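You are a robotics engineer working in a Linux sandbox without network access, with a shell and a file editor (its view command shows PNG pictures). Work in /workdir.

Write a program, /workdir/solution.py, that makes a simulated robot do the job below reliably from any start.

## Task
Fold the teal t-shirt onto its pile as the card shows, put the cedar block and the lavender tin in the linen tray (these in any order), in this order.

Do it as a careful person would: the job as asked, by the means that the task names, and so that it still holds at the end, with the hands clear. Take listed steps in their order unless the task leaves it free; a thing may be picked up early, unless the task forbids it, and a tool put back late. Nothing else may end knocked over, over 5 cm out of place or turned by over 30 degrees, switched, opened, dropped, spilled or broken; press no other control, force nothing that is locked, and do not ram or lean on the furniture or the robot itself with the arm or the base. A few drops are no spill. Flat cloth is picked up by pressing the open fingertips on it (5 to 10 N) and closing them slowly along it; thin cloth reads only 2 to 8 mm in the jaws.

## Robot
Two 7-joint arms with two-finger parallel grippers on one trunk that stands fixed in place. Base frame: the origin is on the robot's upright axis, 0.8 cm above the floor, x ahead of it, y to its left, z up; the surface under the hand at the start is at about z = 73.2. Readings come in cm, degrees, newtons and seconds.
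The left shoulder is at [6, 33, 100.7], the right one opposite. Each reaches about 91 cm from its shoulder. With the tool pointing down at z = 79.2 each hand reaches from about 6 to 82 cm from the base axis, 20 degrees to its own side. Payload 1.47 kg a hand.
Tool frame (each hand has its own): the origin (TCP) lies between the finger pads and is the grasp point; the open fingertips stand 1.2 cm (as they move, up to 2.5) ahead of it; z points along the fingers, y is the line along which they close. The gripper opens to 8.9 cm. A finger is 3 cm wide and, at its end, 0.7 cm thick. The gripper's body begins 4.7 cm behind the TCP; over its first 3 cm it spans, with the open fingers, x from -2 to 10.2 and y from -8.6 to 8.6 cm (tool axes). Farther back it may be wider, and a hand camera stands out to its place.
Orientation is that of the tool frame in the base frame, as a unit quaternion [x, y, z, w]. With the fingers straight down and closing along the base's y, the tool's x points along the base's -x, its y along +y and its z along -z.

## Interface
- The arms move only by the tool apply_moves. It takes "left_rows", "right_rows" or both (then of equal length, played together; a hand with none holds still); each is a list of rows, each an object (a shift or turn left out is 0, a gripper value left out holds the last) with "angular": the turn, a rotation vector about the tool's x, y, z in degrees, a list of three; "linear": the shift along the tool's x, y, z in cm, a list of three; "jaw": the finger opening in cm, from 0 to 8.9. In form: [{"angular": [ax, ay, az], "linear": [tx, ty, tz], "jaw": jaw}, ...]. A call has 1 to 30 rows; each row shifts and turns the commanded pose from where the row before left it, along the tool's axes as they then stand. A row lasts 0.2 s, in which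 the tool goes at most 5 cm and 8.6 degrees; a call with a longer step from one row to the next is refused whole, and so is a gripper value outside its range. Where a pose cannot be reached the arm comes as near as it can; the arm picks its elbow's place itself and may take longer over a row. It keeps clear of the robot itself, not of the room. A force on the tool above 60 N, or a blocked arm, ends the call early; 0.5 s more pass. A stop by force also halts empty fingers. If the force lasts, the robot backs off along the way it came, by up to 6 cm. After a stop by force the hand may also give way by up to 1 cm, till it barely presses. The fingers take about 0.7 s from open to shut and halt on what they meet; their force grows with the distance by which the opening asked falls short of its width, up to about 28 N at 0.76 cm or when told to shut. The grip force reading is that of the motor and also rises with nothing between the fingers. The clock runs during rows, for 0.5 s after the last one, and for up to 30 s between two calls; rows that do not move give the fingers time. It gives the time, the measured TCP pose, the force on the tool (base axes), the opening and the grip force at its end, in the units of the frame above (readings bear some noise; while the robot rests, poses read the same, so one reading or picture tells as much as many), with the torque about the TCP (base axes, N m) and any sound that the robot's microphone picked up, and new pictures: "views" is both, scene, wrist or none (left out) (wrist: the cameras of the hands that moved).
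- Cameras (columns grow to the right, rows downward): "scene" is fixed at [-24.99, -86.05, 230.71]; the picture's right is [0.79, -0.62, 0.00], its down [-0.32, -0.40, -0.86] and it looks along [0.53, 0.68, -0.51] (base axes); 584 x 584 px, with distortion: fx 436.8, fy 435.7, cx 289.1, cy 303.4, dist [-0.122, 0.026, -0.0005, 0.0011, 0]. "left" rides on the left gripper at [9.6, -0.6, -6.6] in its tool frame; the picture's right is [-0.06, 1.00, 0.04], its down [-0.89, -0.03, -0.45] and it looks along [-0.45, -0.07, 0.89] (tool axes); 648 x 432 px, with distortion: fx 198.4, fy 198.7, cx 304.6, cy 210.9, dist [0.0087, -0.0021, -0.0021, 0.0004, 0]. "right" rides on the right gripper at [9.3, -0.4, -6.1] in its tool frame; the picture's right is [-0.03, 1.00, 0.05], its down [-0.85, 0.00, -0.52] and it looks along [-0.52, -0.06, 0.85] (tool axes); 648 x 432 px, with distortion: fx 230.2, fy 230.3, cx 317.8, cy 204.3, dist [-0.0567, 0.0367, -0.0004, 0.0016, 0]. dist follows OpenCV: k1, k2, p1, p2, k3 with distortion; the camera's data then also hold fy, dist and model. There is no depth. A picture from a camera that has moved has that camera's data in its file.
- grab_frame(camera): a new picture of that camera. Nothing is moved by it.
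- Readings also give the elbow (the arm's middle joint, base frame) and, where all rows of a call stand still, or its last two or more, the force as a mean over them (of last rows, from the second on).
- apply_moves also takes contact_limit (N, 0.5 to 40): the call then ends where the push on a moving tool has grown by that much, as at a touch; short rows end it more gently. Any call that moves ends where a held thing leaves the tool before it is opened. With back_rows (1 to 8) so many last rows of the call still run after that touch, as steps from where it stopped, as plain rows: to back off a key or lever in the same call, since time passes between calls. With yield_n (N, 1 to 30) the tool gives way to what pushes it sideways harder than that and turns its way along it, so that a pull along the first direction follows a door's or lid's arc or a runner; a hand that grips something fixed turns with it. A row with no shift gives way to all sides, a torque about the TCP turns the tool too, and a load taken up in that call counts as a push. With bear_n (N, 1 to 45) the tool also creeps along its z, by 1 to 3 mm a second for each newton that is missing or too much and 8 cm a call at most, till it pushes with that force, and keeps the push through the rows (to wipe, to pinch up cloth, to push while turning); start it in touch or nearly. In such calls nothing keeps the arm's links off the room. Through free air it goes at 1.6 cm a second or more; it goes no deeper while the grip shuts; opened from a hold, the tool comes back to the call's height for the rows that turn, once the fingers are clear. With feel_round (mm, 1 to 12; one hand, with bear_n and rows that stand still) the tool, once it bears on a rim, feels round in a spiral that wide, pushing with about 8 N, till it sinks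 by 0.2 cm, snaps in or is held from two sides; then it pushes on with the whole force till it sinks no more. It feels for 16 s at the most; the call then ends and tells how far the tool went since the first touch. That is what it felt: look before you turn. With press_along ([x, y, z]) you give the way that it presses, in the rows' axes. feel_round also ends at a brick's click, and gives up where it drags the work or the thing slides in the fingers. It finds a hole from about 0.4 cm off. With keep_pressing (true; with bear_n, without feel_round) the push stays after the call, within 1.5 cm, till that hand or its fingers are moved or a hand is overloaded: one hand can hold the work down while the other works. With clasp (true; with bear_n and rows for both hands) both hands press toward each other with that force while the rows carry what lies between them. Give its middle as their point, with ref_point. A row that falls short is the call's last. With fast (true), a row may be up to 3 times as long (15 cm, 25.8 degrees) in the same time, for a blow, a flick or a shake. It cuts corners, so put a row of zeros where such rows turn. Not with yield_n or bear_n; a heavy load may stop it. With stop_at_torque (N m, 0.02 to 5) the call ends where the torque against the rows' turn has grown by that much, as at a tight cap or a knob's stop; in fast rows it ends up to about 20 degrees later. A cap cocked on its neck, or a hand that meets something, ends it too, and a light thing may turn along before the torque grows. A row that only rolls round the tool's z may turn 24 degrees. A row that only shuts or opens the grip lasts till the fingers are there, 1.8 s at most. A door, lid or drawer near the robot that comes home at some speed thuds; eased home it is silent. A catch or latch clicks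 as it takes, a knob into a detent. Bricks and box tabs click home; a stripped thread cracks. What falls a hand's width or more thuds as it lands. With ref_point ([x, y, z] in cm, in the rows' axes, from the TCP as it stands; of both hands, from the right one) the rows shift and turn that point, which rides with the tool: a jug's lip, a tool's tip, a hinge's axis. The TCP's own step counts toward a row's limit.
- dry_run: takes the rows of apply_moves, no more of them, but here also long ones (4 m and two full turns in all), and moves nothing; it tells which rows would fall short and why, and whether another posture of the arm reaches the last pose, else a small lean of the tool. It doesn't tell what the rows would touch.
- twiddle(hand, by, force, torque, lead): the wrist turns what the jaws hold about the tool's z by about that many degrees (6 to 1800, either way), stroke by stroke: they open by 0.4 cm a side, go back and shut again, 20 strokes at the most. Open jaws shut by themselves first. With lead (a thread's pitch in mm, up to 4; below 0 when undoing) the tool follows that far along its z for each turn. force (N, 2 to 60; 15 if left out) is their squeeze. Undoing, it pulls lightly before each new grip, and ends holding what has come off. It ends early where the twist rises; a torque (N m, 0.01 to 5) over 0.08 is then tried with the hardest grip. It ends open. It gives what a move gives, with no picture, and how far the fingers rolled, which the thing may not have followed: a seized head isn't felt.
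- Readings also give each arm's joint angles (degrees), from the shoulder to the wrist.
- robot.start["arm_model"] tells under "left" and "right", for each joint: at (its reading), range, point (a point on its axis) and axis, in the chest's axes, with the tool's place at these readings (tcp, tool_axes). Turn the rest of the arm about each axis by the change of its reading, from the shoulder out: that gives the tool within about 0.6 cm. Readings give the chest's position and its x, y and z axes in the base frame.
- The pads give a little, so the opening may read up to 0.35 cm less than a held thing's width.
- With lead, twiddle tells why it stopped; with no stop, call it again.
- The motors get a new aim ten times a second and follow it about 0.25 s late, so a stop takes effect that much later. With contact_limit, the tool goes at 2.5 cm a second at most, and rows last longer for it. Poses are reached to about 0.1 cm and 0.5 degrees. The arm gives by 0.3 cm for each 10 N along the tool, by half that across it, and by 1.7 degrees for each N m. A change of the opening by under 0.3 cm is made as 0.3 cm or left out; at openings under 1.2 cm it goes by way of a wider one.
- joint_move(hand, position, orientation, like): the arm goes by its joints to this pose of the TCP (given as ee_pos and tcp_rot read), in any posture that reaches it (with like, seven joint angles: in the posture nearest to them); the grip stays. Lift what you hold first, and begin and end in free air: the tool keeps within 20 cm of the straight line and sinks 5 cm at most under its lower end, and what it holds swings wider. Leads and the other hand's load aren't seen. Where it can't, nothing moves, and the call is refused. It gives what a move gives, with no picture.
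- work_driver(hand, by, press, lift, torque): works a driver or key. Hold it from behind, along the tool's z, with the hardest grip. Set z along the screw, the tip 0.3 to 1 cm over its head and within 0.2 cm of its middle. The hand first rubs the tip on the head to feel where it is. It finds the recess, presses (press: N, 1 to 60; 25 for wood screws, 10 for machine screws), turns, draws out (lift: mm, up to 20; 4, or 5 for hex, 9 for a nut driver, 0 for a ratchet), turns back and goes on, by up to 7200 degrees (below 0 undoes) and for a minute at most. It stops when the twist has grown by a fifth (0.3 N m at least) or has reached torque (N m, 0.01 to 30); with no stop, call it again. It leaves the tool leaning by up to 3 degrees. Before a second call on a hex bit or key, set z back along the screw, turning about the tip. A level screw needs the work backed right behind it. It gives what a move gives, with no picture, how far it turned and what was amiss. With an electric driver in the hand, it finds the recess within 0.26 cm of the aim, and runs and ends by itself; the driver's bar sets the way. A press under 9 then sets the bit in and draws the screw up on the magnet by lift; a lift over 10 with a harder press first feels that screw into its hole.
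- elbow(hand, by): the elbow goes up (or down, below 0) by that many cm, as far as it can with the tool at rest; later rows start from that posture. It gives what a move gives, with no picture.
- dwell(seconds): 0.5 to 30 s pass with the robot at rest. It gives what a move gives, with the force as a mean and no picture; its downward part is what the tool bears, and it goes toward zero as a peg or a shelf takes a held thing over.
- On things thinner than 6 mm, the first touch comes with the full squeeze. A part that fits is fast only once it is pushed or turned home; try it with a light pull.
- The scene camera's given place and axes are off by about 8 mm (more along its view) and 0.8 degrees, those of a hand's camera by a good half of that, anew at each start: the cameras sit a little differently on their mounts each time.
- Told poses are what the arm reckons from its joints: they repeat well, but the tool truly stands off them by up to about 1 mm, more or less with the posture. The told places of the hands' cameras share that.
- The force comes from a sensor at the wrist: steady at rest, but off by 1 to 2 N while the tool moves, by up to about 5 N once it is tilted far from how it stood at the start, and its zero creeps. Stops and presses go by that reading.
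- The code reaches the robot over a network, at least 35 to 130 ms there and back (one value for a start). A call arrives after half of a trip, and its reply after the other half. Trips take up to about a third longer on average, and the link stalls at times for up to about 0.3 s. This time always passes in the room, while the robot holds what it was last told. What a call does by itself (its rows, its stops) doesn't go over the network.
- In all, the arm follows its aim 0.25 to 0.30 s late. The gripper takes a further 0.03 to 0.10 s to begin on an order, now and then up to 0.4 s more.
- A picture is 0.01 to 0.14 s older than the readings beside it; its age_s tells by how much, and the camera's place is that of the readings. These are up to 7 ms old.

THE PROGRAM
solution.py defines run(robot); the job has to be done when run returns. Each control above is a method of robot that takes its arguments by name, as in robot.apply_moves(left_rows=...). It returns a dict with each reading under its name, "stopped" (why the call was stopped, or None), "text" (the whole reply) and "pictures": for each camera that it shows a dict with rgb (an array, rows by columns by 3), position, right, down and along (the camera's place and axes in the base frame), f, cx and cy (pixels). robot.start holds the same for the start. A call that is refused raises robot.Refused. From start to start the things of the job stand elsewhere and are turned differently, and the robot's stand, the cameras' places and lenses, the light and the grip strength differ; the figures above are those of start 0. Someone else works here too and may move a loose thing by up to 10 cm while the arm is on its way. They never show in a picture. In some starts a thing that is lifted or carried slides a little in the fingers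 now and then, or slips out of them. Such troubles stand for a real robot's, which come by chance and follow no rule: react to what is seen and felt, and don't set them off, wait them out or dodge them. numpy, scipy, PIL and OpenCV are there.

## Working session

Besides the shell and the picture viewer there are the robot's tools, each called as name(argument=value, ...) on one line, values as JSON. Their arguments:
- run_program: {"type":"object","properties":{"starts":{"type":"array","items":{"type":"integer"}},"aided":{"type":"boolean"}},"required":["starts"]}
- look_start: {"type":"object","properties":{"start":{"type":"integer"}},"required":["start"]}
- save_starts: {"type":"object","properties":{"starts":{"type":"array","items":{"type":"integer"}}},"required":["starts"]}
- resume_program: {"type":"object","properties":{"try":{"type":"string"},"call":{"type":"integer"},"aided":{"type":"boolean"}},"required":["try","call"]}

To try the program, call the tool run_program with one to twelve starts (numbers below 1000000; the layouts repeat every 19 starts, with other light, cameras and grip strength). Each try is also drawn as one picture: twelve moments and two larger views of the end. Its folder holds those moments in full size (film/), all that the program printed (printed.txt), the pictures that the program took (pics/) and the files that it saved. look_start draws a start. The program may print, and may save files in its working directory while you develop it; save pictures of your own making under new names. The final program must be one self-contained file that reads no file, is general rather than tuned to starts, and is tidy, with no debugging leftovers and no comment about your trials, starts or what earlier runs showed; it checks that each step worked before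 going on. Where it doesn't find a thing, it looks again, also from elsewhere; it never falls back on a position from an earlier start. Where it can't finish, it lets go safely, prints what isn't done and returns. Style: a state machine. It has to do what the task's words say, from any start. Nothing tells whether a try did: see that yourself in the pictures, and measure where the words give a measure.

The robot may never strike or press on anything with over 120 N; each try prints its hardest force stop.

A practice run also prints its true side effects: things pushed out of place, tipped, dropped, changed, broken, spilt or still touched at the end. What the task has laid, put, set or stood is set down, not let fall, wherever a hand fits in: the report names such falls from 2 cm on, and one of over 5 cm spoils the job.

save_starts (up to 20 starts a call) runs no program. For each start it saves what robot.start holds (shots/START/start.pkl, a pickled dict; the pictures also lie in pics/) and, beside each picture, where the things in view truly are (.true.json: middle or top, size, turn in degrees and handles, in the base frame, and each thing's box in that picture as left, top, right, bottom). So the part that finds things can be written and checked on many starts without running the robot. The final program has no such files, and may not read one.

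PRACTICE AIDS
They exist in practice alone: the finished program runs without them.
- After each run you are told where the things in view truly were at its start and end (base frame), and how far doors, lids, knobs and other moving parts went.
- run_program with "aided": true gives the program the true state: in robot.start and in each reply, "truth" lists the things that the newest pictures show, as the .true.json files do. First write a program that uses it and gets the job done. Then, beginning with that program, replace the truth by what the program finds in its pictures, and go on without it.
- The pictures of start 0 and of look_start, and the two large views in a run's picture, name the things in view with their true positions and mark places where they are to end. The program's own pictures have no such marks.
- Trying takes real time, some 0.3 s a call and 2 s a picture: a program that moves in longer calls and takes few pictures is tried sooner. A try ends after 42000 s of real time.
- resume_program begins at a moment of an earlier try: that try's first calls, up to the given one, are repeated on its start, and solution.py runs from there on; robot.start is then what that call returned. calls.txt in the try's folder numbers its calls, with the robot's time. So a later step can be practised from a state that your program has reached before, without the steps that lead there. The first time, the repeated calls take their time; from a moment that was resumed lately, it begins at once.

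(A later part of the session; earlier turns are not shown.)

run_program(starts=[380,381,382,383,384,385,386,387,388,389,390,391])

```text
start 380: the program ran to its end; ended at 1114 s after 502 calls; force stops 0; side effects: none; picture: runs/032_start380/film.png
truly, at the start (base frame, cm): teal baby t-shirt middle [76.3, 33.1, 76.2], its own corners (two of the hem, then the upper outer ends) [[79.0, 34.5, 73.3], [81.6, 28.3, 73.3], [79.8, 25.3, 73.2], [70.8, 38.8, 73.4]], the middle of its top edge [77.6, 30.4, 76.9], 23% lying open; cedar block middle [55.1, 48.0, 74.2], turned -113.0 degrees; linen tray top [68.2, -31.5, 73.6], turned -89.0 degrees; lavender tin middle [60.8, 32.9, 74.3], turned -24.0 degrees; folded baby t-shirt middle [63.5, -32.1, 76.6], turned -88.0 degrees; folded baby t-shirt middle [64.0, -31.5, 74.6], turned -91.0 degrees; linen tray middle [68.2, -31.5, 74.3], turned -89.0 degrees
truly, at the end (base frame, cm): teal baby t-shirt middle [61.8, -32.1, 78.8], its own corners (two of the hem, then the upper outer ends) [[70.4, -29.0, 78.4], [70.2, -36.4, 78.5], [64.5, -26.4, 79.4], [63.0, -36.6, 78.5]], the middle of its top edge [70.6, -32.8, 78.4], 25% lying open; cedar block middle [79.0, -26.8, 74.6], turned -179.0 degrees; lavender tin middle [79.4, -35.8, 74.7], turned -44.0 degrees; folded baby t-shirt middle [63.0, -32.1, 76.6], turned -88.0 degrees; folded baby t-shirt middle [63.8, -31.5, 74.6], turned -90.0 degrees; linen tray middle [68.2, -31.5, 74.3], turned -89.0 degrees; folding card middle [92.1, -31.7, 84.8], turned -88.0 degrees
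truly, parts that move: brown carton back wall turns from 90 (shut) to 0 (open) degrees: 178 at the start, 178 to 178 on the way, 178 at the end; brown carton back bottom flap turns from 90 (shut) to 0 (open) degrees: 0 at the start, 0 to 0 on the way, 0 at the end

start 381: the program ran to its end; ended at 691 s after 310 calls; force stops 0; side effects: none; picture: runs/032_start381/film.png
truly, at the start (base frame, cm): teal baby t-shirt middle [79.9, 12.0, 78.3], its own corners (two of the hem, then the upper outer ends) [[84.9, 15.4, 75.1], [81.4, 14.1, 75.1], [71.9, 17.4, 75.6], [82.8, 2.7, 75.1]], the middle of its top edge [71.4, 8.0, 75.7], 24% lying open; cedar block middle [59.1, 25.7, 75.9], turned -95.0 degrees; linen tray top [65.2, -46.6, 75.4], turned -92.0 degrees; lavender tin middle [59.2, 11.0, 76.1], turned -18.0 degrees; folded baby t-shirt middle [60.7, -47.0, 78.4], turned -91.0 degrees; folded baby t-shirt middle [61.2, -46.4, 76.4], turned -93.0 degrees
truly, at the end (base frame, cm): teal baby t-shirt middle [59.8, -47.3, 80.6], its own corners (two of the hem, then the upper outer ends) [[69.0, -43.1, 79.8], [68.8, -49.5, 80.2], [61.2, -42.4, 81.1], [61.5, -50.8, 80.6]], the middle of its top edge [68.5, -46.7, 80.2], 26% lying open; cedar block middle [75.9, -42.5, 76.3], turned 0.0 degrees; lavender tin middle [75.7, -51.9, 76.5], turned -58.0 degrees; folded baby t-shirt middle [60.6, -47.5, 78.4], turned -89.0 degrees; folded baby t-shirt middle [61.1, -46.9, 76.4], turned -92.0 degrees; linen tray middle [65.5, -47.1, 76.1], turned -91.0 degrees; folding card middle [87.7, -53.8, 86.6], turned -95.0 degrees
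truly, parts that move: brown carton left bottom flap turns from 90 (shut) to 0 (open) degrees: 0 at the start, 0 to 0 on the way, 0 at the end; brown carton front bottom flap turns from 90 (shut) to 0 (open) degrees: 0 at the start, 0 to 0 on the way, 0 at the end

start 382: the program ran to its end; ended at 427 s after 208 calls; force stops 0; side effects: none; picture: runs/032_start382/film.png
truly, at the start (base frame, cm): teal baby t-shirt middle [80.7, 21.4, 76.8], its own corners (two of the hem, then the upper outer ends) [[78.0, 20.3, 73.9], [75.8, 26.6, 73.9], [77.7, 29.4, 73.8], [85.8, 15.3, 74.0]], the middle of its top edge [79.6, 24.2, 77.5], 22% lying open; cedar block middle [63.7, 38.1, 74.7], turned -48.0 degrees; linen tray top [67.3, -42.4, 74.2], turned -97.0 degrees; lavender tin middle [60.9, 23.9, 74.8], turned 10.0 degrees; folded baby t-shirt middle [62.2, -42.4, 77.2], turned -95.0 degrees; folded baby t-shirt middle [62.8, -41.8, 75.2], turned -98.0 degrees; linen tray middle [67.3, -42.4, 74.9], turned -97.0 degrees
truly, at the end (base frame, cm): teal baby t-shirt middle [60.8, -42.4, 79.4], its own corners (two of the hem, then the upper outer ends) [[70.7, -38.8, 78.9], [69.8, -44.8, 79.2], [64.4, -37.0, 80.3], [62.0, -47.3, 79.0]], the middle of its top edge [68.6, -43.8, 79.7], 24% lying open; cedar block middle [80.1, -39.2, 75.1], turned -6.0 degrees; lavender tin middle [79.2, -48.4, 75.2], turned -121.0 degrees; folded baby t-shirt middle [62.2, -42.4, 77.2], turned -95.0 degrees; folded baby t-shirt middle [62.8, -41.8, 75.2], turned -98.0 degrees; linen tray middle [67.3, -42.4, 74.9], turned -97.0 degrees; folding card middle [91.1, -41.6, 85.4], turned -94.0 degrees
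truly, parts that move: brown carton left bottom flap turns from 90 (shut) to 0 (open) degrees: 0 at the start, 0 to 0 on the way, 0 at the end; brown carton front bottom flap turns from 90 (shut) to 0 (open) degrees: 0 at the start, 0 to 0 on the way, 0 at the end
Hitch in stow: stopped in row 19 (right hand): the held thing left the tool; the commanded pose is now the measured one

start 383: the program ran to its end; ended at 2159 s after 923 calls; force stops 0; side effects: none; picture: runs/032_start383/film.png
truly, at the start (base frame, cm): teal baby t-shirt middle [76.5, 38.1, 76.9], its own corners (two of the hem, then the upper outer ends) [[81.2, 42.0, 73.7], [77.9, 40.4, 73.7], [68.1, 42.7, 74.1], [80.5, 29.2, 73.6]], the middle of its top edge [68.6, 33.3, 74.2], 24% lying open; cedar block middle [56.0, 49.6, 74.6], turned -91.0 degrees; linen tray top [70.5, -23.5, 73.9], turned -90.0 degrees; lavender tin middle [56.4, 39.0, 74.7], turned 3.0 degrees; folded baby t-shirt middle [65.9, -24.0, 76.9], turned -89.0 degrees; folded baby t-shirt middle [66.4, -23.4, 74.9], turned -92.0 degrees; linen tray middle [70.5, -23.5, 74.6], turned -90.0 degrees
truly, at the end (base frame, cm): teal baby t-shirt middle [66.0, -24.8, 79.1], its own corners (two of the hem, then the upper outer ends) [[74.9, -20.8, 78.4], [72.9, -26.4, 78.3], [69.8, -19.8, 80.2], [68.2, -30.6, 78.7]], the middle of its top edge [74.9, -24.7, 77.9], 26% lying open; cedar block middle [80.9, -19.0, 75.0], turned -180.0 degrees; lavender tin middle [81.6, -28.3, 75.1], turned -27.0 degrees; folded baby t-shirt middle [66.0, -24.3, 76.9], turned -89.0 degrees; folded baby t-shirt middle [66.5, -23.7, 74.9], turned -92.0 degrees; linen tray middle [70.6, -23.8, 74.6], turned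 -90.0 degrees; folding card middle [93.7, -23.4, 85.2], turned -87.0 degrees
truly, parts that move: brown carton back wall turns from 90 (shut) to 0 (open) degrees: 178 at the start, 178 to 178 on the way, 178 at the end; brown carton back bottom flap turns from 90 (shut) to 0 (open) degrees: 0 at the start, 0 to 0 on the way, 0 at the end
Hitch in spread: a pose was out of reach
Hitch in untangle: no two far tips were found
Hitch in inspect: a move by the joints was refused: it found no way there; nothing moved
Hitch in pick: the lavender tin is not in the fingers

start 384: the program ran to its end; ended at 405 s after 194 calls; force stops 0; side effects: none; picture: runs/032_start384/film.png
truly, at the start (base frame, cm): teal baby t-shirt middle [75.8, 33.4, 76.6], its own corners (two of the hem, then the upper outer ends) [[73.2, 31.9, 73.7], [70.2, 37.9, 73.7], [71.7, 41.0, 73.7], [81.6, 28.0, 73.8]], the middle of its top edge [74.3, 36.0, 77.3], 22% lying open; cedar block middle [54.3, 44.0, 74.6], turned -49.0 degrees; linen tray top [69.9, -25.7, 74.0], turned -82.0 degrees; lavender tin middle [55.1, 34.1, 74.7], turned 20.0 degrees; folded baby t-shirt middle [65.5, -26.9, 77.0], turned -81.0 degrees; folded baby t-shirt middle [65.9, -26.2, 75.0], turned -83.0 degrees; linen tray middle [69.9, -25.7, 74.8], turned -82.0 degrees
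truly, at the end (base frame, cm): teal baby t-shirt middle [63.3, -27.2, 79.2], its own corners (two of the hem, then the upper outer ends) [[71.8, -22.8, 78.7], [71.7, -27.6, 78.7], [65.0, -21.1, 80.0], [63.4, -32.5, 79.1]], the middle of its top edge [72.4, -26.7, 78.7], 26% lying open; cedar block middle [79.2, -19.7, 75.0], turned 8.0 degrees; linen tray top [69.9, -25.7, 74.0], turned -82.0 degrees; lavender tin middle [81.0, -28.8, 75.1], turned 7.0 degrees; folded baby t-shirt middle [65.5, -26.9, 77.0], turned -81.0 degrees; folded baby t-shirt middle [65.9, -26.2, 75.0], turned -83.0 degrees; linen tray middle [69.9, -25.7, 74.8], turned -82.0 degrees; folding card middle [93.5, -27.7, 85.2], turned -85.0 degrees
truly, parts that move: brown carton back wall turns from 90 (shut) to 0 (open) degrees: 178 at the start, 178 to 178 on the way, 178 at the end; brown carton left bottom flap turns from 90 (shut) to 0 (open) degrees: 0 at the start, 0 to 0 on the way, 0 at the end; brown carton front bottom flap turns from 90 (shut) to 0 (open) degrees: 0 at the start, 0 to 0 on the way, 0 at the end; brown carton back top flap turns from 90 (shut) to 0 (open) degrees: 0 at the start, 0 to 0 on the way, 0 at the end; brown carton back bottom flap turns from 90 (shut) to 0 (open) degrees: 0 at the start, 0 to 0 on the way, 0 at the end

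start 385: the program ran to its end; ended at 2432 s after 1011 calls; force stops 0; side effects: none; picture: runs/032_start385/film.png
truly, at the start (base frame, cm): teal baby t-shirt middle [77.7, 35.9, 77.5], its own corners (two of the hem, then the upper outer ends) [[73.3, 31.7, 74.3], [76.5, 33.6, 74.3], [86.4, 31.7, 74.7], [73.4, 44.6, 74.2]], the middle of its top edge [85.5, 41.1, 74.8], 24% lying open; cedar block middle [55.1, 47.4, 75.1], turned -71.0 degrees; linen tray top [73.3, -26.0, 74.5], turned -87.0 degrees; lavender tin middle [56.2, 34.6, 75.3], turned 36.0 degrees; folded baby t-shirt middle [68.4, -26.8, 77.5], turned -86.0 degrees; folded baby t-shirt middle [68.9, -26.1, 75.5], turned -88.0 degrees; linen tray middle [73.3, -26.0, 75.2], turned -87.0 degrees
truly, at the end (base frame, cm): teal baby t-shirt middle [75.6, 16.0, 74.7], its own corners (two of the hem, then the upper outer ends) [[70.2, 14.1, 74.3], [83.7, -3.1, 74.7], [59.5, 5.5, 74.8], [81.0, 36.5, 74.6]], the middle of its top edge [67.2, 25.7, 74.4], 62% lying open; cedar block middle [55.1, 47.4, 75.1], turned -71.0 degrees; linen tray top [73.4, -26.1, 74.5], turned -86.0 degrees; lavender tin middle [56.3, 35.5, 75.3], turned 38.0 degrees; folding card middle [96.1, -23.1, 85.8], turned -84.0 degrees; linen tray middle [73.4, -26.1, 75.2], turned -86.0 degrees; folded baby t-shirt middle [68.4, -26.9, 77.5], turned -85.0 degrees; folded baby t-shirt middle [68.9, -26.3, 75.5], turned -88.0 degrees
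truly, parts that move: brown carton back wall turns from 90 (shut) to 0 (open) degrees: 178 at the start, 178 to 178 on the way, 178 at the end; brown carton back top flap turns from 90 (shut) to 0 (open) degrees: 0 at the start, 0 to 0 on the way, 0 at the end; brown carton back bottom flap turns from 90 (shut) to 0 (open) degrees: 0 at the start, 0 to 0 on the way, 0 at the end; brown carton left bottom flap turns from 90 (shut) to 0 (open) degrees: 0 at the start, 0 to 0 on the way, 0 at the end
Not done: the t-shirt is not folded onto its pile.
Not done: the lavender tin is not in the tray.
Not done: the cedar block is not in the tray.

start 386: the program ran to its end; ended at 1127 s after 486 calls; force stops 0; side effects: none; picture: runs/032_start386/film.png
truly, at the start (base frame, cm): teal baby t-shirt middle [76.7, 42.0, 76.1], its own corners (two of the hem, then the upper outer ends) [[79.3, 43.6, 73.3], [82.4, 37.6, 73.3], [80.9, 34.5, 73.2], [70.8, 47.2, 73.3]], the middle of its top edge [78.3, 39.4, 76.9], 23% lying open; cedar block middle [54.4, 54.0, 74.1], turned -127.0 degrees; linen tray top [74.7, -24.3, 73.6], turned -85.0 degrees; lavender tin middle [58.2, 43.9, 74.2], turned 11.0 degrees; folded baby t-shirt middle [69.8, -25.3, 76.6], turned -84.0 degrees; folded baby t-shirt middle [70.3, -24.6, 74.6], turned -86.0 degrees; linen tray middle [74.7, -24.3, 74.3], turned -85.0 degrees
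truly, at the end (base frame, cm): teal baby t-shirt middle [68.5, -24.7, 78.9], its own corners (two of the hem, then the upper outer ends) [[77.1, -22.9, 78.7], [78.8, -27.3, 79.1], [68.2, -18.8, 80.1], [72.5, -28.3, 78.9]], the middle of its top edge [76.9, -23.0, 79.1], 24% lying open; cedar block middle [85.8, -18.6, 74.5], turned -175.0 degrees; lavender tin middle [87.1, -27.4, 74.6], turned -16.0 degrees; folded baby t-shirt middle [69.7, -25.4, 76.6], turned -83.0 degrees; folded baby t-shirt middle [70.3, -24.6, 74.6], turned -86.0 degrees; linen tray middle [74.7, -24.3, 74.3], turned -85.0 degrees; folding card middle [97.4, -20.6, 84.8], turned -84.0 degrees
truly, parts that move: brown carton back bottom flap turns from 90 (shut) to 0 (open) degrees: 0 at the start, 0 to 0 on the way, 0 at the end; brown carton front bottom flap turns from 90 (shut) to 0 (open) degrees: 0 at the start, 0 to 0 on the way, 0 at the end; brown carton left bottom flap turns from 90 (shut) to 0 (open) degrees: 0 at the start, 0 to 0 on the way, 0 at the end

start 387: the program ran to its end; ended at 1716 s after 773 calls; force stops 0; side effects: none; picture: runs/032_start387/film.png
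truly, at the start (base frame, cm): teal baby t-shirt middle [77.9, 19.0, 77.6], its own corners (two of the hem, then the upper outer ends) [[81.3, 23.5, 74.9], [83.2, 15.4, 74.9], [80.1, 9.4, 76.0], [72.0, 16.1, 74.9]], the middle of its top edge [74.6, 14.1, 80.5], 24% lying open; cedar block middle [59.8, 36.1, 75.8], turned -85.0 degrees; linen tray top [66.6, -45.3, 75.1], turned -101.0 degrees; lavender tin middle [61.1, 26.0, 75.9], turned 6.0 degrees; folded baby t-shirt middle [61.9, -44.9, 78.2], turned -100.0 degrees; folded baby t-shirt middle [62.5, -44.4, 76.2], turned -102.0 degrees
truly, at the end (base frame, cm): teal baby t-shirt middle [60.6, -45.2, 80.5], its own corners (two of the hem, then the upper outer ends) [[69.6, -43.4, 80.1], [69.2, -51.2, 80.0], [63.4, -41.1, 80.2], [62.3, -50.1, 80.8]], the middle of its top edge [68.8, -47.3, 80.2], 26% lying open; cedar block middle [78.2, -42.9, 76.2], turned 170.0 degrees; lavender tin middle [76.8, -52.0, 76.3], turned -51.0 degrees; folded baby t-shirt middle [61.9, -44.9, 78.2], turned -100.0 degrees; folded baby t-shirt middle [62.6, -44.4, 76.2], turned -102.0 degrees; linen tray middle [66.7, -45.3, 75.8], turned -101.0 degrees; folding card middle [90.8, -42.5, 86.4], turned -91.0 degrees
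truly, parts that move: brown carton left bottom flap turns from 90 (shut) to 0 (open) degrees: 0 at the start, 0 to 0 on the way, 0 at the end; brown carton front bottom flap turns from 90 (shut) to 0 (open) degrees: 0 at the start, 0 to 0 on the way, 0 at the end
Hitch in pick: the lavender tin is not in the fingers

start 388: the program ran to its end; ended at 592 s after 274 calls; force stops 0; side effects: none; picture: runs/032_start388/film.png
truly, at the start (base frame, cm): teal baby t-shirt middle [79.0, 21.6, 75.9], its own corners (two of the hem, then the upper outer ends) [[74.1, 19.9, 73.6], [70.0, 27.6, 73.7], [73.6, 29.9, 74.2], [84.9, 17.8, 73.6]], the middle of its top edge [79.4, 25.2, 76.1], 28% lying open; cedar block middle [53.2, 35.0, 74.6], turned -88.0 degrees; linen tray top [71.9, -40.7, 73.9], turned -82.0 degrees; lavender tin middle [55.1, 25.0, 74.6], turned 29.0 degrees
truly, at the end (base frame, cm): teal baby t-shirt middle [66.9, -42.1, 79.1], its own corners (two of the hem, then the upper outer ends) [[74.2, -33.3, 76.9], [75.4, -43.0, 78.9], [67.5, -36.4, 79.4], [68.3, -46.6, 79.1]], the middle of its top edge [75.6, -39.9, 79.0], 28% lying open; cedar block middle [81.1, -34.7, 75.0], turned -172.0 degrees; lavender tin middle [83.1, -43.6, 75.0], turned -13.0 degrees; linen tray middle [72.0, -40.7, 74.5], turned -82.0 degrees; folding card middle [93.9, -30.4, 85.2], turned -85.0 degrees

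start 389: the program ran to its end; ended at 653 s after 298 calls; force stops 0; side effects: none; picture: runs/032_start389/film.png
truly, at the start (base frame, cm): teal baby t-shirt middle [80.6, 20.5, 77.5], its own corners (two of the hem, then the upper outer ends) [[77.8, 19.4, 74.7], [75.6, 25.7, 74.7], [77.6, 28.5, 74.6], [85.6, 14.4, 74.7]], the middle of its top edge [79.5, 23.3, 78.3], 22% lying open; cedar block middle [60.5, 39.5, 75.5], turned -72.0 degrees; linen tray top [66.4, -39.3, 75.0], turned -94.0 degrees; lavender tin middle [63.1, 23.9, 75.6], turned 19.0 degrees; folded baby t-shirt middle [61.5, -39.5, 78.0], turned -93.0 degrees; folded baby t-shirt middle [62.1, -38.9, 76.0], turned -96.0 degrees
truly, at the end (base frame, cm): teal baby t-shirt middle [60.4, -39.6, 80.2], its own corners (two of the hem, then the upper outer ends) [[69.2, -37.8, 79.8], [69.1, -43.3, 79.9], [60.7, -34.1, 80.2], [62.8, -45.9, 80.1]], the middle of its top edge [69.2, -41.3, 80.2], 25% lying open; cedar block middle [77.9, -35.4, 75.9], turned -5.0 degrees; lavender tin middle [77.4, -44.7, 76.0], turned 3.0 degrees; folded baby t-shirt middle [61.5, -39.5, 78.0], turned -93.0 degrees; folded baby t-shirt middle [62.1, -38.9, 76.0], turned -96.0 degrees; linen tray middle [66.4, -39.3, 75.7], turned -94.0 degrees; folding card middle [90.1, -41.2, 86.2], turned -95.0 degrees
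truly, parts that move: brown carton left bottom flap turns from 90 (shut) to 0 (open) degrees: 0 at the start, 0 to 0 on the way, 0 at the end; brown carton front bottom flap turns from 90 (shut) to 0 (open) degrees: 0 at the start, 0 to 0 on the way, 0 at the end; brown carton back bottom flap turns from 90 (shut) to 0 (open) degrees: 0 at the start, 0 to 0 on the way, 0 at the end

start 390: the program ran to its end; ended at 936 s after 418 calls; force stops 0; side effects: none; picture: runs/032_start390/film.png
truly, at the start (base frame, cm): teal baby t-shirt middle [82.3, 19.7, 76.1], its own corners (two of the hem, then the upper outer ends) [[79.4, 18.8, 73.2], [77.7, 25.3, 73.2], [79.8, 28.0, 73.1], [86.9, 13.3, 73.3]], the middle of its top edge [81.3, 22.6, 76.8], 22% lying open; cedar block middle [63.5, 38.3, 74.0], turned -95.0 degrees; linen tray top [63.3, -35.1, 73.5], turned -97.0 degrees; lavender tin middle [63.2, 26.9, 74.1], turned -3.0 degrees; folded baby t-shirt middle [58.8, -35.1, 76.5], turned -96.0 degrees; folded baby t-shirt middle [59.4, -34.5, 74.5], turned -99.0 degrees; linen tray middle [63.3, -35.1, 74.2], turned -97.0 degrees; folding card middle [88.0, -44.1, 84.7], turned -97.0 degrees
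truly, at the end (base frame, cm): teal baby t-shirt middle [57.9, -35.3, 78.7], its own corners (two of the hem, then the upper outer ends) [[66.9, -34.8, 78.6], [67.2, -41.1, 78.4], [59.6, -29.8, 78.5], [60.3, -41.4, 79.4]], the middle of its top edge [66.1, -36.9, 78.8], 25% lying open; cedar block middle [73.9, -31.9, 74.4], turned 173.0 degrees; linen tray top [63.3, -35.1, 73.5], turned -97.0 degrees; lavender tin middle [73.1, -41.0, 74.5], turned -53.0 degrees; folded baby t-shirt middle [58.8, -35.1, 76.5], turned -96.0 degrees; folded baby t-shirt middle [59.4, -34.5, 74.5], turned -99.0 degrees; linen tray middle [63.3, -35.1, 74.2], turned -97.0 degrees; folding card middle [88.0, -44.1, 84.7], turned -97.0 degrees
truly, parts that move: brown carton front bottom flap turns from 90 (shut) to 0 (open) degrees: 0 at the start, 0 to 0 on the way, 0 at the end; brown carton left bottom flap turns from 90 (shut) to 0 (open) degrees: 0 at the start, 0 to 0 on the way, 0 at the end; brown carton back bottom flap turns from 90 (shut) to 0 (open) degrees: 0 at the start, 0 to 0 on the way, 0 at the end; brown carton right bottom flap turns from 90 (shut) to 0 (open) degrees: -0 at the start, -0 to -0 on the way, -0 at the end
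Hitch in pick: the lavender tin is not in the fingers

start 391: the program ran to its end; ended at 449 s after 213 calls; force stops 0; side effects: none; picture: runs/032_start391/film.png
truly, at the start (base frame, cm): teal baby t-shirt middle [69.1, -11.4, 74.5], its own corners (two of the hem, then the upper outer ends) [[52.7, 4.2, 74.4], [49.4, -22.5, 74.7], [75.3, -33.3, 74.5], [80.4, 8.2, 74.5]], the middle of its top edge [85.1, -13.4, 74.4], 100% lying open; cedar block middle [61.3, 29.3, 75.2], turned -73.0 degrees; linen tray top [64.4, -53.7, 74.6], turned -98.0 degrees; lavender tin middle [59.9, 15.2, 75.3], turned 0.0 degrees; folded baby t-shirt middle [59.7, -53.6, 77.6], turned -97.0 degrees; folded baby t-shirt middle [60.4, -53.0, 75.6], turned -100.0 degrees
truly, at the end (base frame, cm): teal baby t-shirt middle [58.4, -53.3, 79.9], its own corners (two of the hem, then the upper outer ends) [[67.1, -50.9, 79.2], [67.3, -57.3, 80.5], [59.7, -50.0, 79.4], [57.5, -59.1, 80.1]], the middle of its top edge [67.3, -55.3, 80.3], 27% lying open; cedar block middle [75.9, -50.6, 75.6], turned -8.0 degrees; lavender tin middle [74.7, -59.7, 75.7], turned -49.0 degrees; folded baby t-shirt middle [59.8, -53.5, 77.6], turned -97.0 degrees; folded baby t-shirt middle [60.4, -53.0, 75.6], turned -100.0 degrees; linen tray middle [64.5, -53.7, 75.3], turned -98.0 degrees; folding card middle [88.2, -53.2, 85.9], turned -95.0 degrees
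truly, parts that move: brown carton left bottom flap turns from 90 (shut) to 0 (open) degrees: 0 at the start, 0 to 0 on the way, 0 at the end; brown carton front bottom flap turns from 90 (shut) to 0 (open) degrees: 0 at the start, 0 to 0 on the way, 0 at the end; brown carton back bottom flap turns from 90 (shut) to 0 (open) degrees: 0 at the start, 0 to 0 on the way, 0 at the end; brown carton back top flap turns from 90 (shut) to 0 (open) degrees: 0 at the start, 0 to 0 on the way, 0 at the end; brown carton back wall turns from 90 (shut) to 0 (open) degrees: 178 at the start, 178 to 178 on the way, 178 at the end
Hitch in pick: the lavender tin is not in the fingers
```

```bash
cd /workdir/runs/032_start385 && ls | head; ls pics | wc -l; ls pics | head -40; head -c 2500 calls.txt; cat pics/$(ls pics | grep json | sed -n 12p)
```

```text
calls.txt
film
film.png
pics
printed.txt
solution.py
398
000_left.json
000_left.png
000_right.json
000_right.png
000_scene.json
000_scene.png
004_left.json
004_left.png
004_right.json
004_right.png
005_left.json
005_left.png
005_right.json
005_right.png
007_left.json
007_left.png
007_right.json
007_right.png
008_left.json
008_left.png
008_right.json
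008_right.png
019_right.json
019_right.png
023_right.json
023_right.png
025_left.json
025_left.png
027_left.json
027_left.png
030_left.json
030_left.png
031_right.json
031_right.png
040_right.json
040_right.png
050_left.json
050_left.png
064_left.json
064_left.png
1 3.8 s joint_move
2 7.9 s joint_move
3 10.6 s apply_moves
4 14.5 s apply_moves
5 17.4 s apply_moves
6 19.4 s apply_moves
7 22.1 s apply_moves
8 24.7 s apply_moves
9 27.3 s apply_moves
10 29.0 s apply_moves
11 30.2 s apply_moves
12 31.5 s apply_moves
13 34.4 s apply_moves
14 34.8 s grab_frame
15 37.5 s joint_move
16 39.4 s apply_moves
17 39.5 s grab_frame
18 41.5 s apply_moves
19 41.6 s grab_frame
20 42.7 s apply_moves
21 42.8 s grab_frame
22 45.7 s apply_moves
23 45.8 s grab_frame
24 46.0 s grab_frame
25 48.8 s apply_moves
26 50.6 s apply_moves
27 52.9 s apply_moves
28 57.2 s apply_moves
29 63.2 s apply_moves
30 66.1 s apply_moves
31 66.2 s grab_frame
32 68.3 s apply_moves
33 70.6 s apply_moves
34 73.8 s apply_moves
35 75.3 s apply_moves
36 81.6 s apply_moves
37 83.8 s apply_moves
38 83.9 s grab_frame
39 86.7 s apply_moves
40 89.0 s apply_moves
41 91.8 s apply_moves
42 95.6 s apply_moves
43 101.8 s apply_moves
44 104.6 s apply_moves
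45 106.5 s apply_moves
46 111.0 s joint_move
47 114.1 s apply_moves
48 114.2 s grab_frame
49 114.3 s grab_frame
50 114.7 s dry_run
51 117.6 s apply_moves
52 119.9 s apply_moves
53 125.3 s apply_moves
54 132.0 s apply_moves
55 134.2 s apply_moves
56 136.4 s apply_moves
57 138.3 s apply_moves
58 141.0 s joint_move
59 144.4 s apply_moves
60 144.6 s grab_frame
61 144.7 s grab_frame
62 145.1 s dry_run
63 148.4 s apply_moves
64 150.6 s apply_moves
65 155.1 s apply_moves
66 162.6 s apply_moves
67 164.6 s apply_moves
68 166.8 s apply_moves
69 168.0 s apply_moves
70 170.7 s apply_moves
71 170.8 s grab_frame
72 170.9 s grab_frame
73 171.4 s dry_run
74 174.4 s apply_moves
75 177.2 s apply_moves
76 181.7 s apply_moves
77 188.4 s apply_moves
78 191.1 s apply_moves
79 193.9 s apply_moves
80 195.8 s apply_moves
81 199.3 s apply_moves
82 199.4 s grab_frame
83 199.5 s grab_frame
84 203.9 s apply_moves
85 206.2 s apply_moves
86 209.4 s apply_moves
87 212.4 s apply_moves
88 213.5 s apply_moves
89 216.5 s apply_moves
90 216.6 s grab_frame
91 216.7 s grab_frame
92 220.7 s apply_moves
93 226.4 s apply_moves
94 228.2 s apply_moves
95 230.3 s apply_moves
96 233.4 s apply_moves
97 233.5 s grab_frame
98 233.6 s grab_frame
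99 238.6 s apply_moves
100 240.9 s apply_moves
101 244.7 s apply_moves
102 244.8 s grab_frame
103 244.9 s grab_frame
104 247.1 s apply_moves
105 249.1 s apply_moves
106 250.2 s apply_moves
107 253.9 s apply_moves
108 254.0 s grab_frame
109 254.1 s grab_frame
110 256.4 s apply_moves
111 256.5 s grab_frame
112 259.1 s apply_moves
113 25{"position": [68.38, -29.76, 106.26], "right": [0.0392, -0.999, -0.0224], "down": [-0.9993, -0.0391, -0.0038], "along": [0.0029, 0.0226, -0.9997], "f": 201.9, "cx": 334.6, "cy": 211.9, "fy": 202.0, "dist": [-0.0194, 0.0191, 0.0028, -0.0001, 0], "model": "radial", "age_s": 0.043}
```

```bash
cd /workdir/dev && cat lib.py; cat sp.py; cat hf.py
```

```text
import json,glob,sys
open('/tmp/all.py','w').write(''.join(open(f).read() for f in sorted(glob.glob('/workdir/src/[a-y]_*.py')))); exec(compile(open('/tmp/all.py').read(),'/tmp/all.py','exec'))
import __main__
for k,v in list(globals().items()):
    if isinstance(v,type): setattr(__main__,k,v)
def save(n,im): im=np.clip(im,0,255).astype(np.uint8); cv2.imwrite(f'/workdir/view/{n}.png',np.ascontiguousarray(im[...,::-1]) if im.ndim==3 else im)
def grid(ims,c):
    h=max(i.shape[0] for i in ims);w=max(i.shape[1] for i in ims)
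    ims=[np.pad(i,((0,h-i.shape[0]),(0,w-i.shape[1]),(0,0))) for i in ims]
    ims+= [np.zeros_like(ims[0])]*(-len(ims)%c)
    return np.vstack([np.hstack(ims[i:i+c]) for i in range(0,len(ims),c)])
def u8(im): return np.ascontiguousarray(np.clip(im,0,255).astype(np.uint8))
def label(im,t):
    im=u8(im); cv2.putText(im,str(t),(3,13),0,.45,(0,0,0),3); cv2.putText(im,str(t),(3,13),0,.45,(255,255,255),1); return im
def poly(im,patch,pts,c=(255,0,0),closed=True): cv2.polylines(im,[np.round(patch.pixels(pts)*16).astype(np.int32)],closed,c,1,cv2.LINE_AA,4)
def rect(fr,size): return fr.world(np.array([[1,1],[1,-1],[-1,-1],[-1,1]])*np.asarray(size)/2)
"""sp.py RUN: a line a spread"""
from kv import *
import re
def tr(k): return [t for t in k[3] if 'teal' in t['name']][0]
def tips(l): return [np.array(m.split(),float)[:2] for m in re.findall(r'\| [lr] \[([^\]]*)\]',l)]
rows=[]
for d in sorted(glob.glob(f'/workdir/runs/{int(sys.argv[1]):03d}_*')):
  L=open(d+'/printed.txt').read().split('\n'); ks=[(i,int(l.split()[1])) for i,l in enumerate(L) if re.match(r'  keep \d+ cloth',l)]
  for (i0,a),(i1,b) in zip(ks,ks[1:]):
    seg=L[i0:i1]; s=[l for l in seg if l.startswith('spread')]
    if not s or any('HITCH' in l for l in seg): continue
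    w=s[0].split(); sg=SIDE[w[1]]; A_,B_=[pickle.load(open(f'{d}/k{x:03d}_cloth.pkl','rb')) for x in (a,b)]; views,work,z,_=B_
    tc,th=tips([l for l in seg if l.startswith('  squeeze')][0])[::sg]; oc=np.array(tr(A_)['own_corners'])[:,:2]
    pa=Patch(work,(-5,48),(-70,70),5); c0=Cloth(A_[0],pa,z+.3)
    u=unit(tc-th); v=np.array([-u[1],u[0]]); v*=np.sign(v@(th-c0.middle)); al=u*np.cos(.31)-v*np.sin(.31); out=v*np.cos(.31)+u*np.sin(.31)
    hc=min(oc[:2],key=lambda p:length(p-th)); cc=min(oc[2:],key=lambda p:length(p-tc))
    cl=Cloth(views,pa,z+.3); lie,m=fit_lie(cl,True)
    if m>.5: continue
    t=tr(B_); o=work.local(np.array(t['own_corners'])); nk=work.local(t['neck']); hem=o[:2][np.argsort(o[:2,0])]; cuff=o[2:][np.argsort(o[2:,0])]; c=float(w[3])
    side=-np.sign(lie.normal[1]); bump=cl.corner(lie.place(np.array([35.3,4.6*side])),unit(lie.frame.ahead+float(os.environ.get('K',.2))*side*lie.frame.left),2.5)
    e=lambda l,d=1:work.local(cl.edge(work.world([c,l*sg]),d*work.ahead))[0]-c
    kind='re' if abs(int(w[5]))<40 else 'flip' if int(w[5])*sg<0 else 'non'
    rows.append((kind,f"{d[-2:]}/{b}{w[1][0]} m{m:.2f}",[(th-hc)@al,(hc-th)@out,(cc-tc)@al,(cc-tc)@out,length(tc-th),nk[0]-c,work.local(bump)[0]+4.4-nk[0],e(9),e(-13),hem[0,0]-c,hem[1,0]-c,cuff[1,0]-c,hem[0,1]*sg,hem[1,1]*sg,nk[1]*sg]))
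print(' '*20,*[f'{x:>5}' for x in 'hAl hIn cAl cIn len neck err crC crH hemN hemF cuffF lN lF lNk'.split()])
for k in 'flip','non','re':
    for r in rows:
        if r[0]==k: print(f'{k:4} {r[1]:15}',*[f'{x:5.1f}' for x in r[2]])
    if any(r[0]==k for r in rows): print(f'{"mean":20}',*[f'{x:5.1f}' for x in np.mean([r[2] for r in rows if r[0]==k],0)])
"""hf.py RUNS: hem folds against the truth"""
from kv import *
import re
print('                 yaw   hem@  | neck0 l  neck1 a l | hemc0 l l   hemc1 a a l l | w_hem w_col off | after')
for r in sys.argv[1:]:
  for d in sorted(glob.glob(f'/workdir/runs/{int(r):03d}_*')):
    L=open(d+'/printed.txt').read().split('\n'); last=None
    for i,l in enumerate(L):
        m=re.match(r'\s+keep (\d+) cloth',l)
        if m: last=int(m[1])
        if l.startswith('STATE fold_hem'):
            nx=[int(m[1]) for m in (re.match(r'\s+keep (\d+) cloth',x) for x in L[i:]) if m]
            if not nx: continue
            out=[]
            for k in last,nx[0]:
                views,work,z,tr=pickle.load(open(f'{d}/k{k:03d}_cloth.pkl','rb')); t=[t for t in tr or [] if 'teal' in t['name']]
                out.append((Cloth(views,Patch(work,(-5,48),(-70,70),5),z+.3),t and t[0]))
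            (c0,t0),(c1,t1)=out
            if not(t0 and t1): continue
            fr,(long,wide),_=c0.oblong(work.yaw); s=Frame(fr.world([-long/2,0]),fr.yaw)
            sides=np.array([[s.local(c0.edge(s.world([a,0]),sd*s.left))[1] for sd in(1,-1)] for a in(3,long/2,long-5)])
            f=lambda p:s.local(np.array(p))
            h0=f(t0['own_corners'][:2]); h1=f(t1['own_corners'][:2]); n0=f(t0['neck']); n1=f(t1['neck']); o=c1.oblong(s.yaw)
            cr=s.local(c1.edge(o.frame.origin,-s.ahead))[0]
            print(f"{r}/{d.split('start')[1]:4s} yaw{s.yaw:5.0f} {s.origin} neck {n0} d{n1-n0}  hem dl{(h1-h0)[:,1]} a{h1[:,0]-n1[0]} w{sides[:,0]-sides[:,1]} mid{sides.mean(1)} -> {o.size} dyaw{o.frame.yaw-s.yaw:.0f} crease-neck {n1[0]-cr:.1f}")
```

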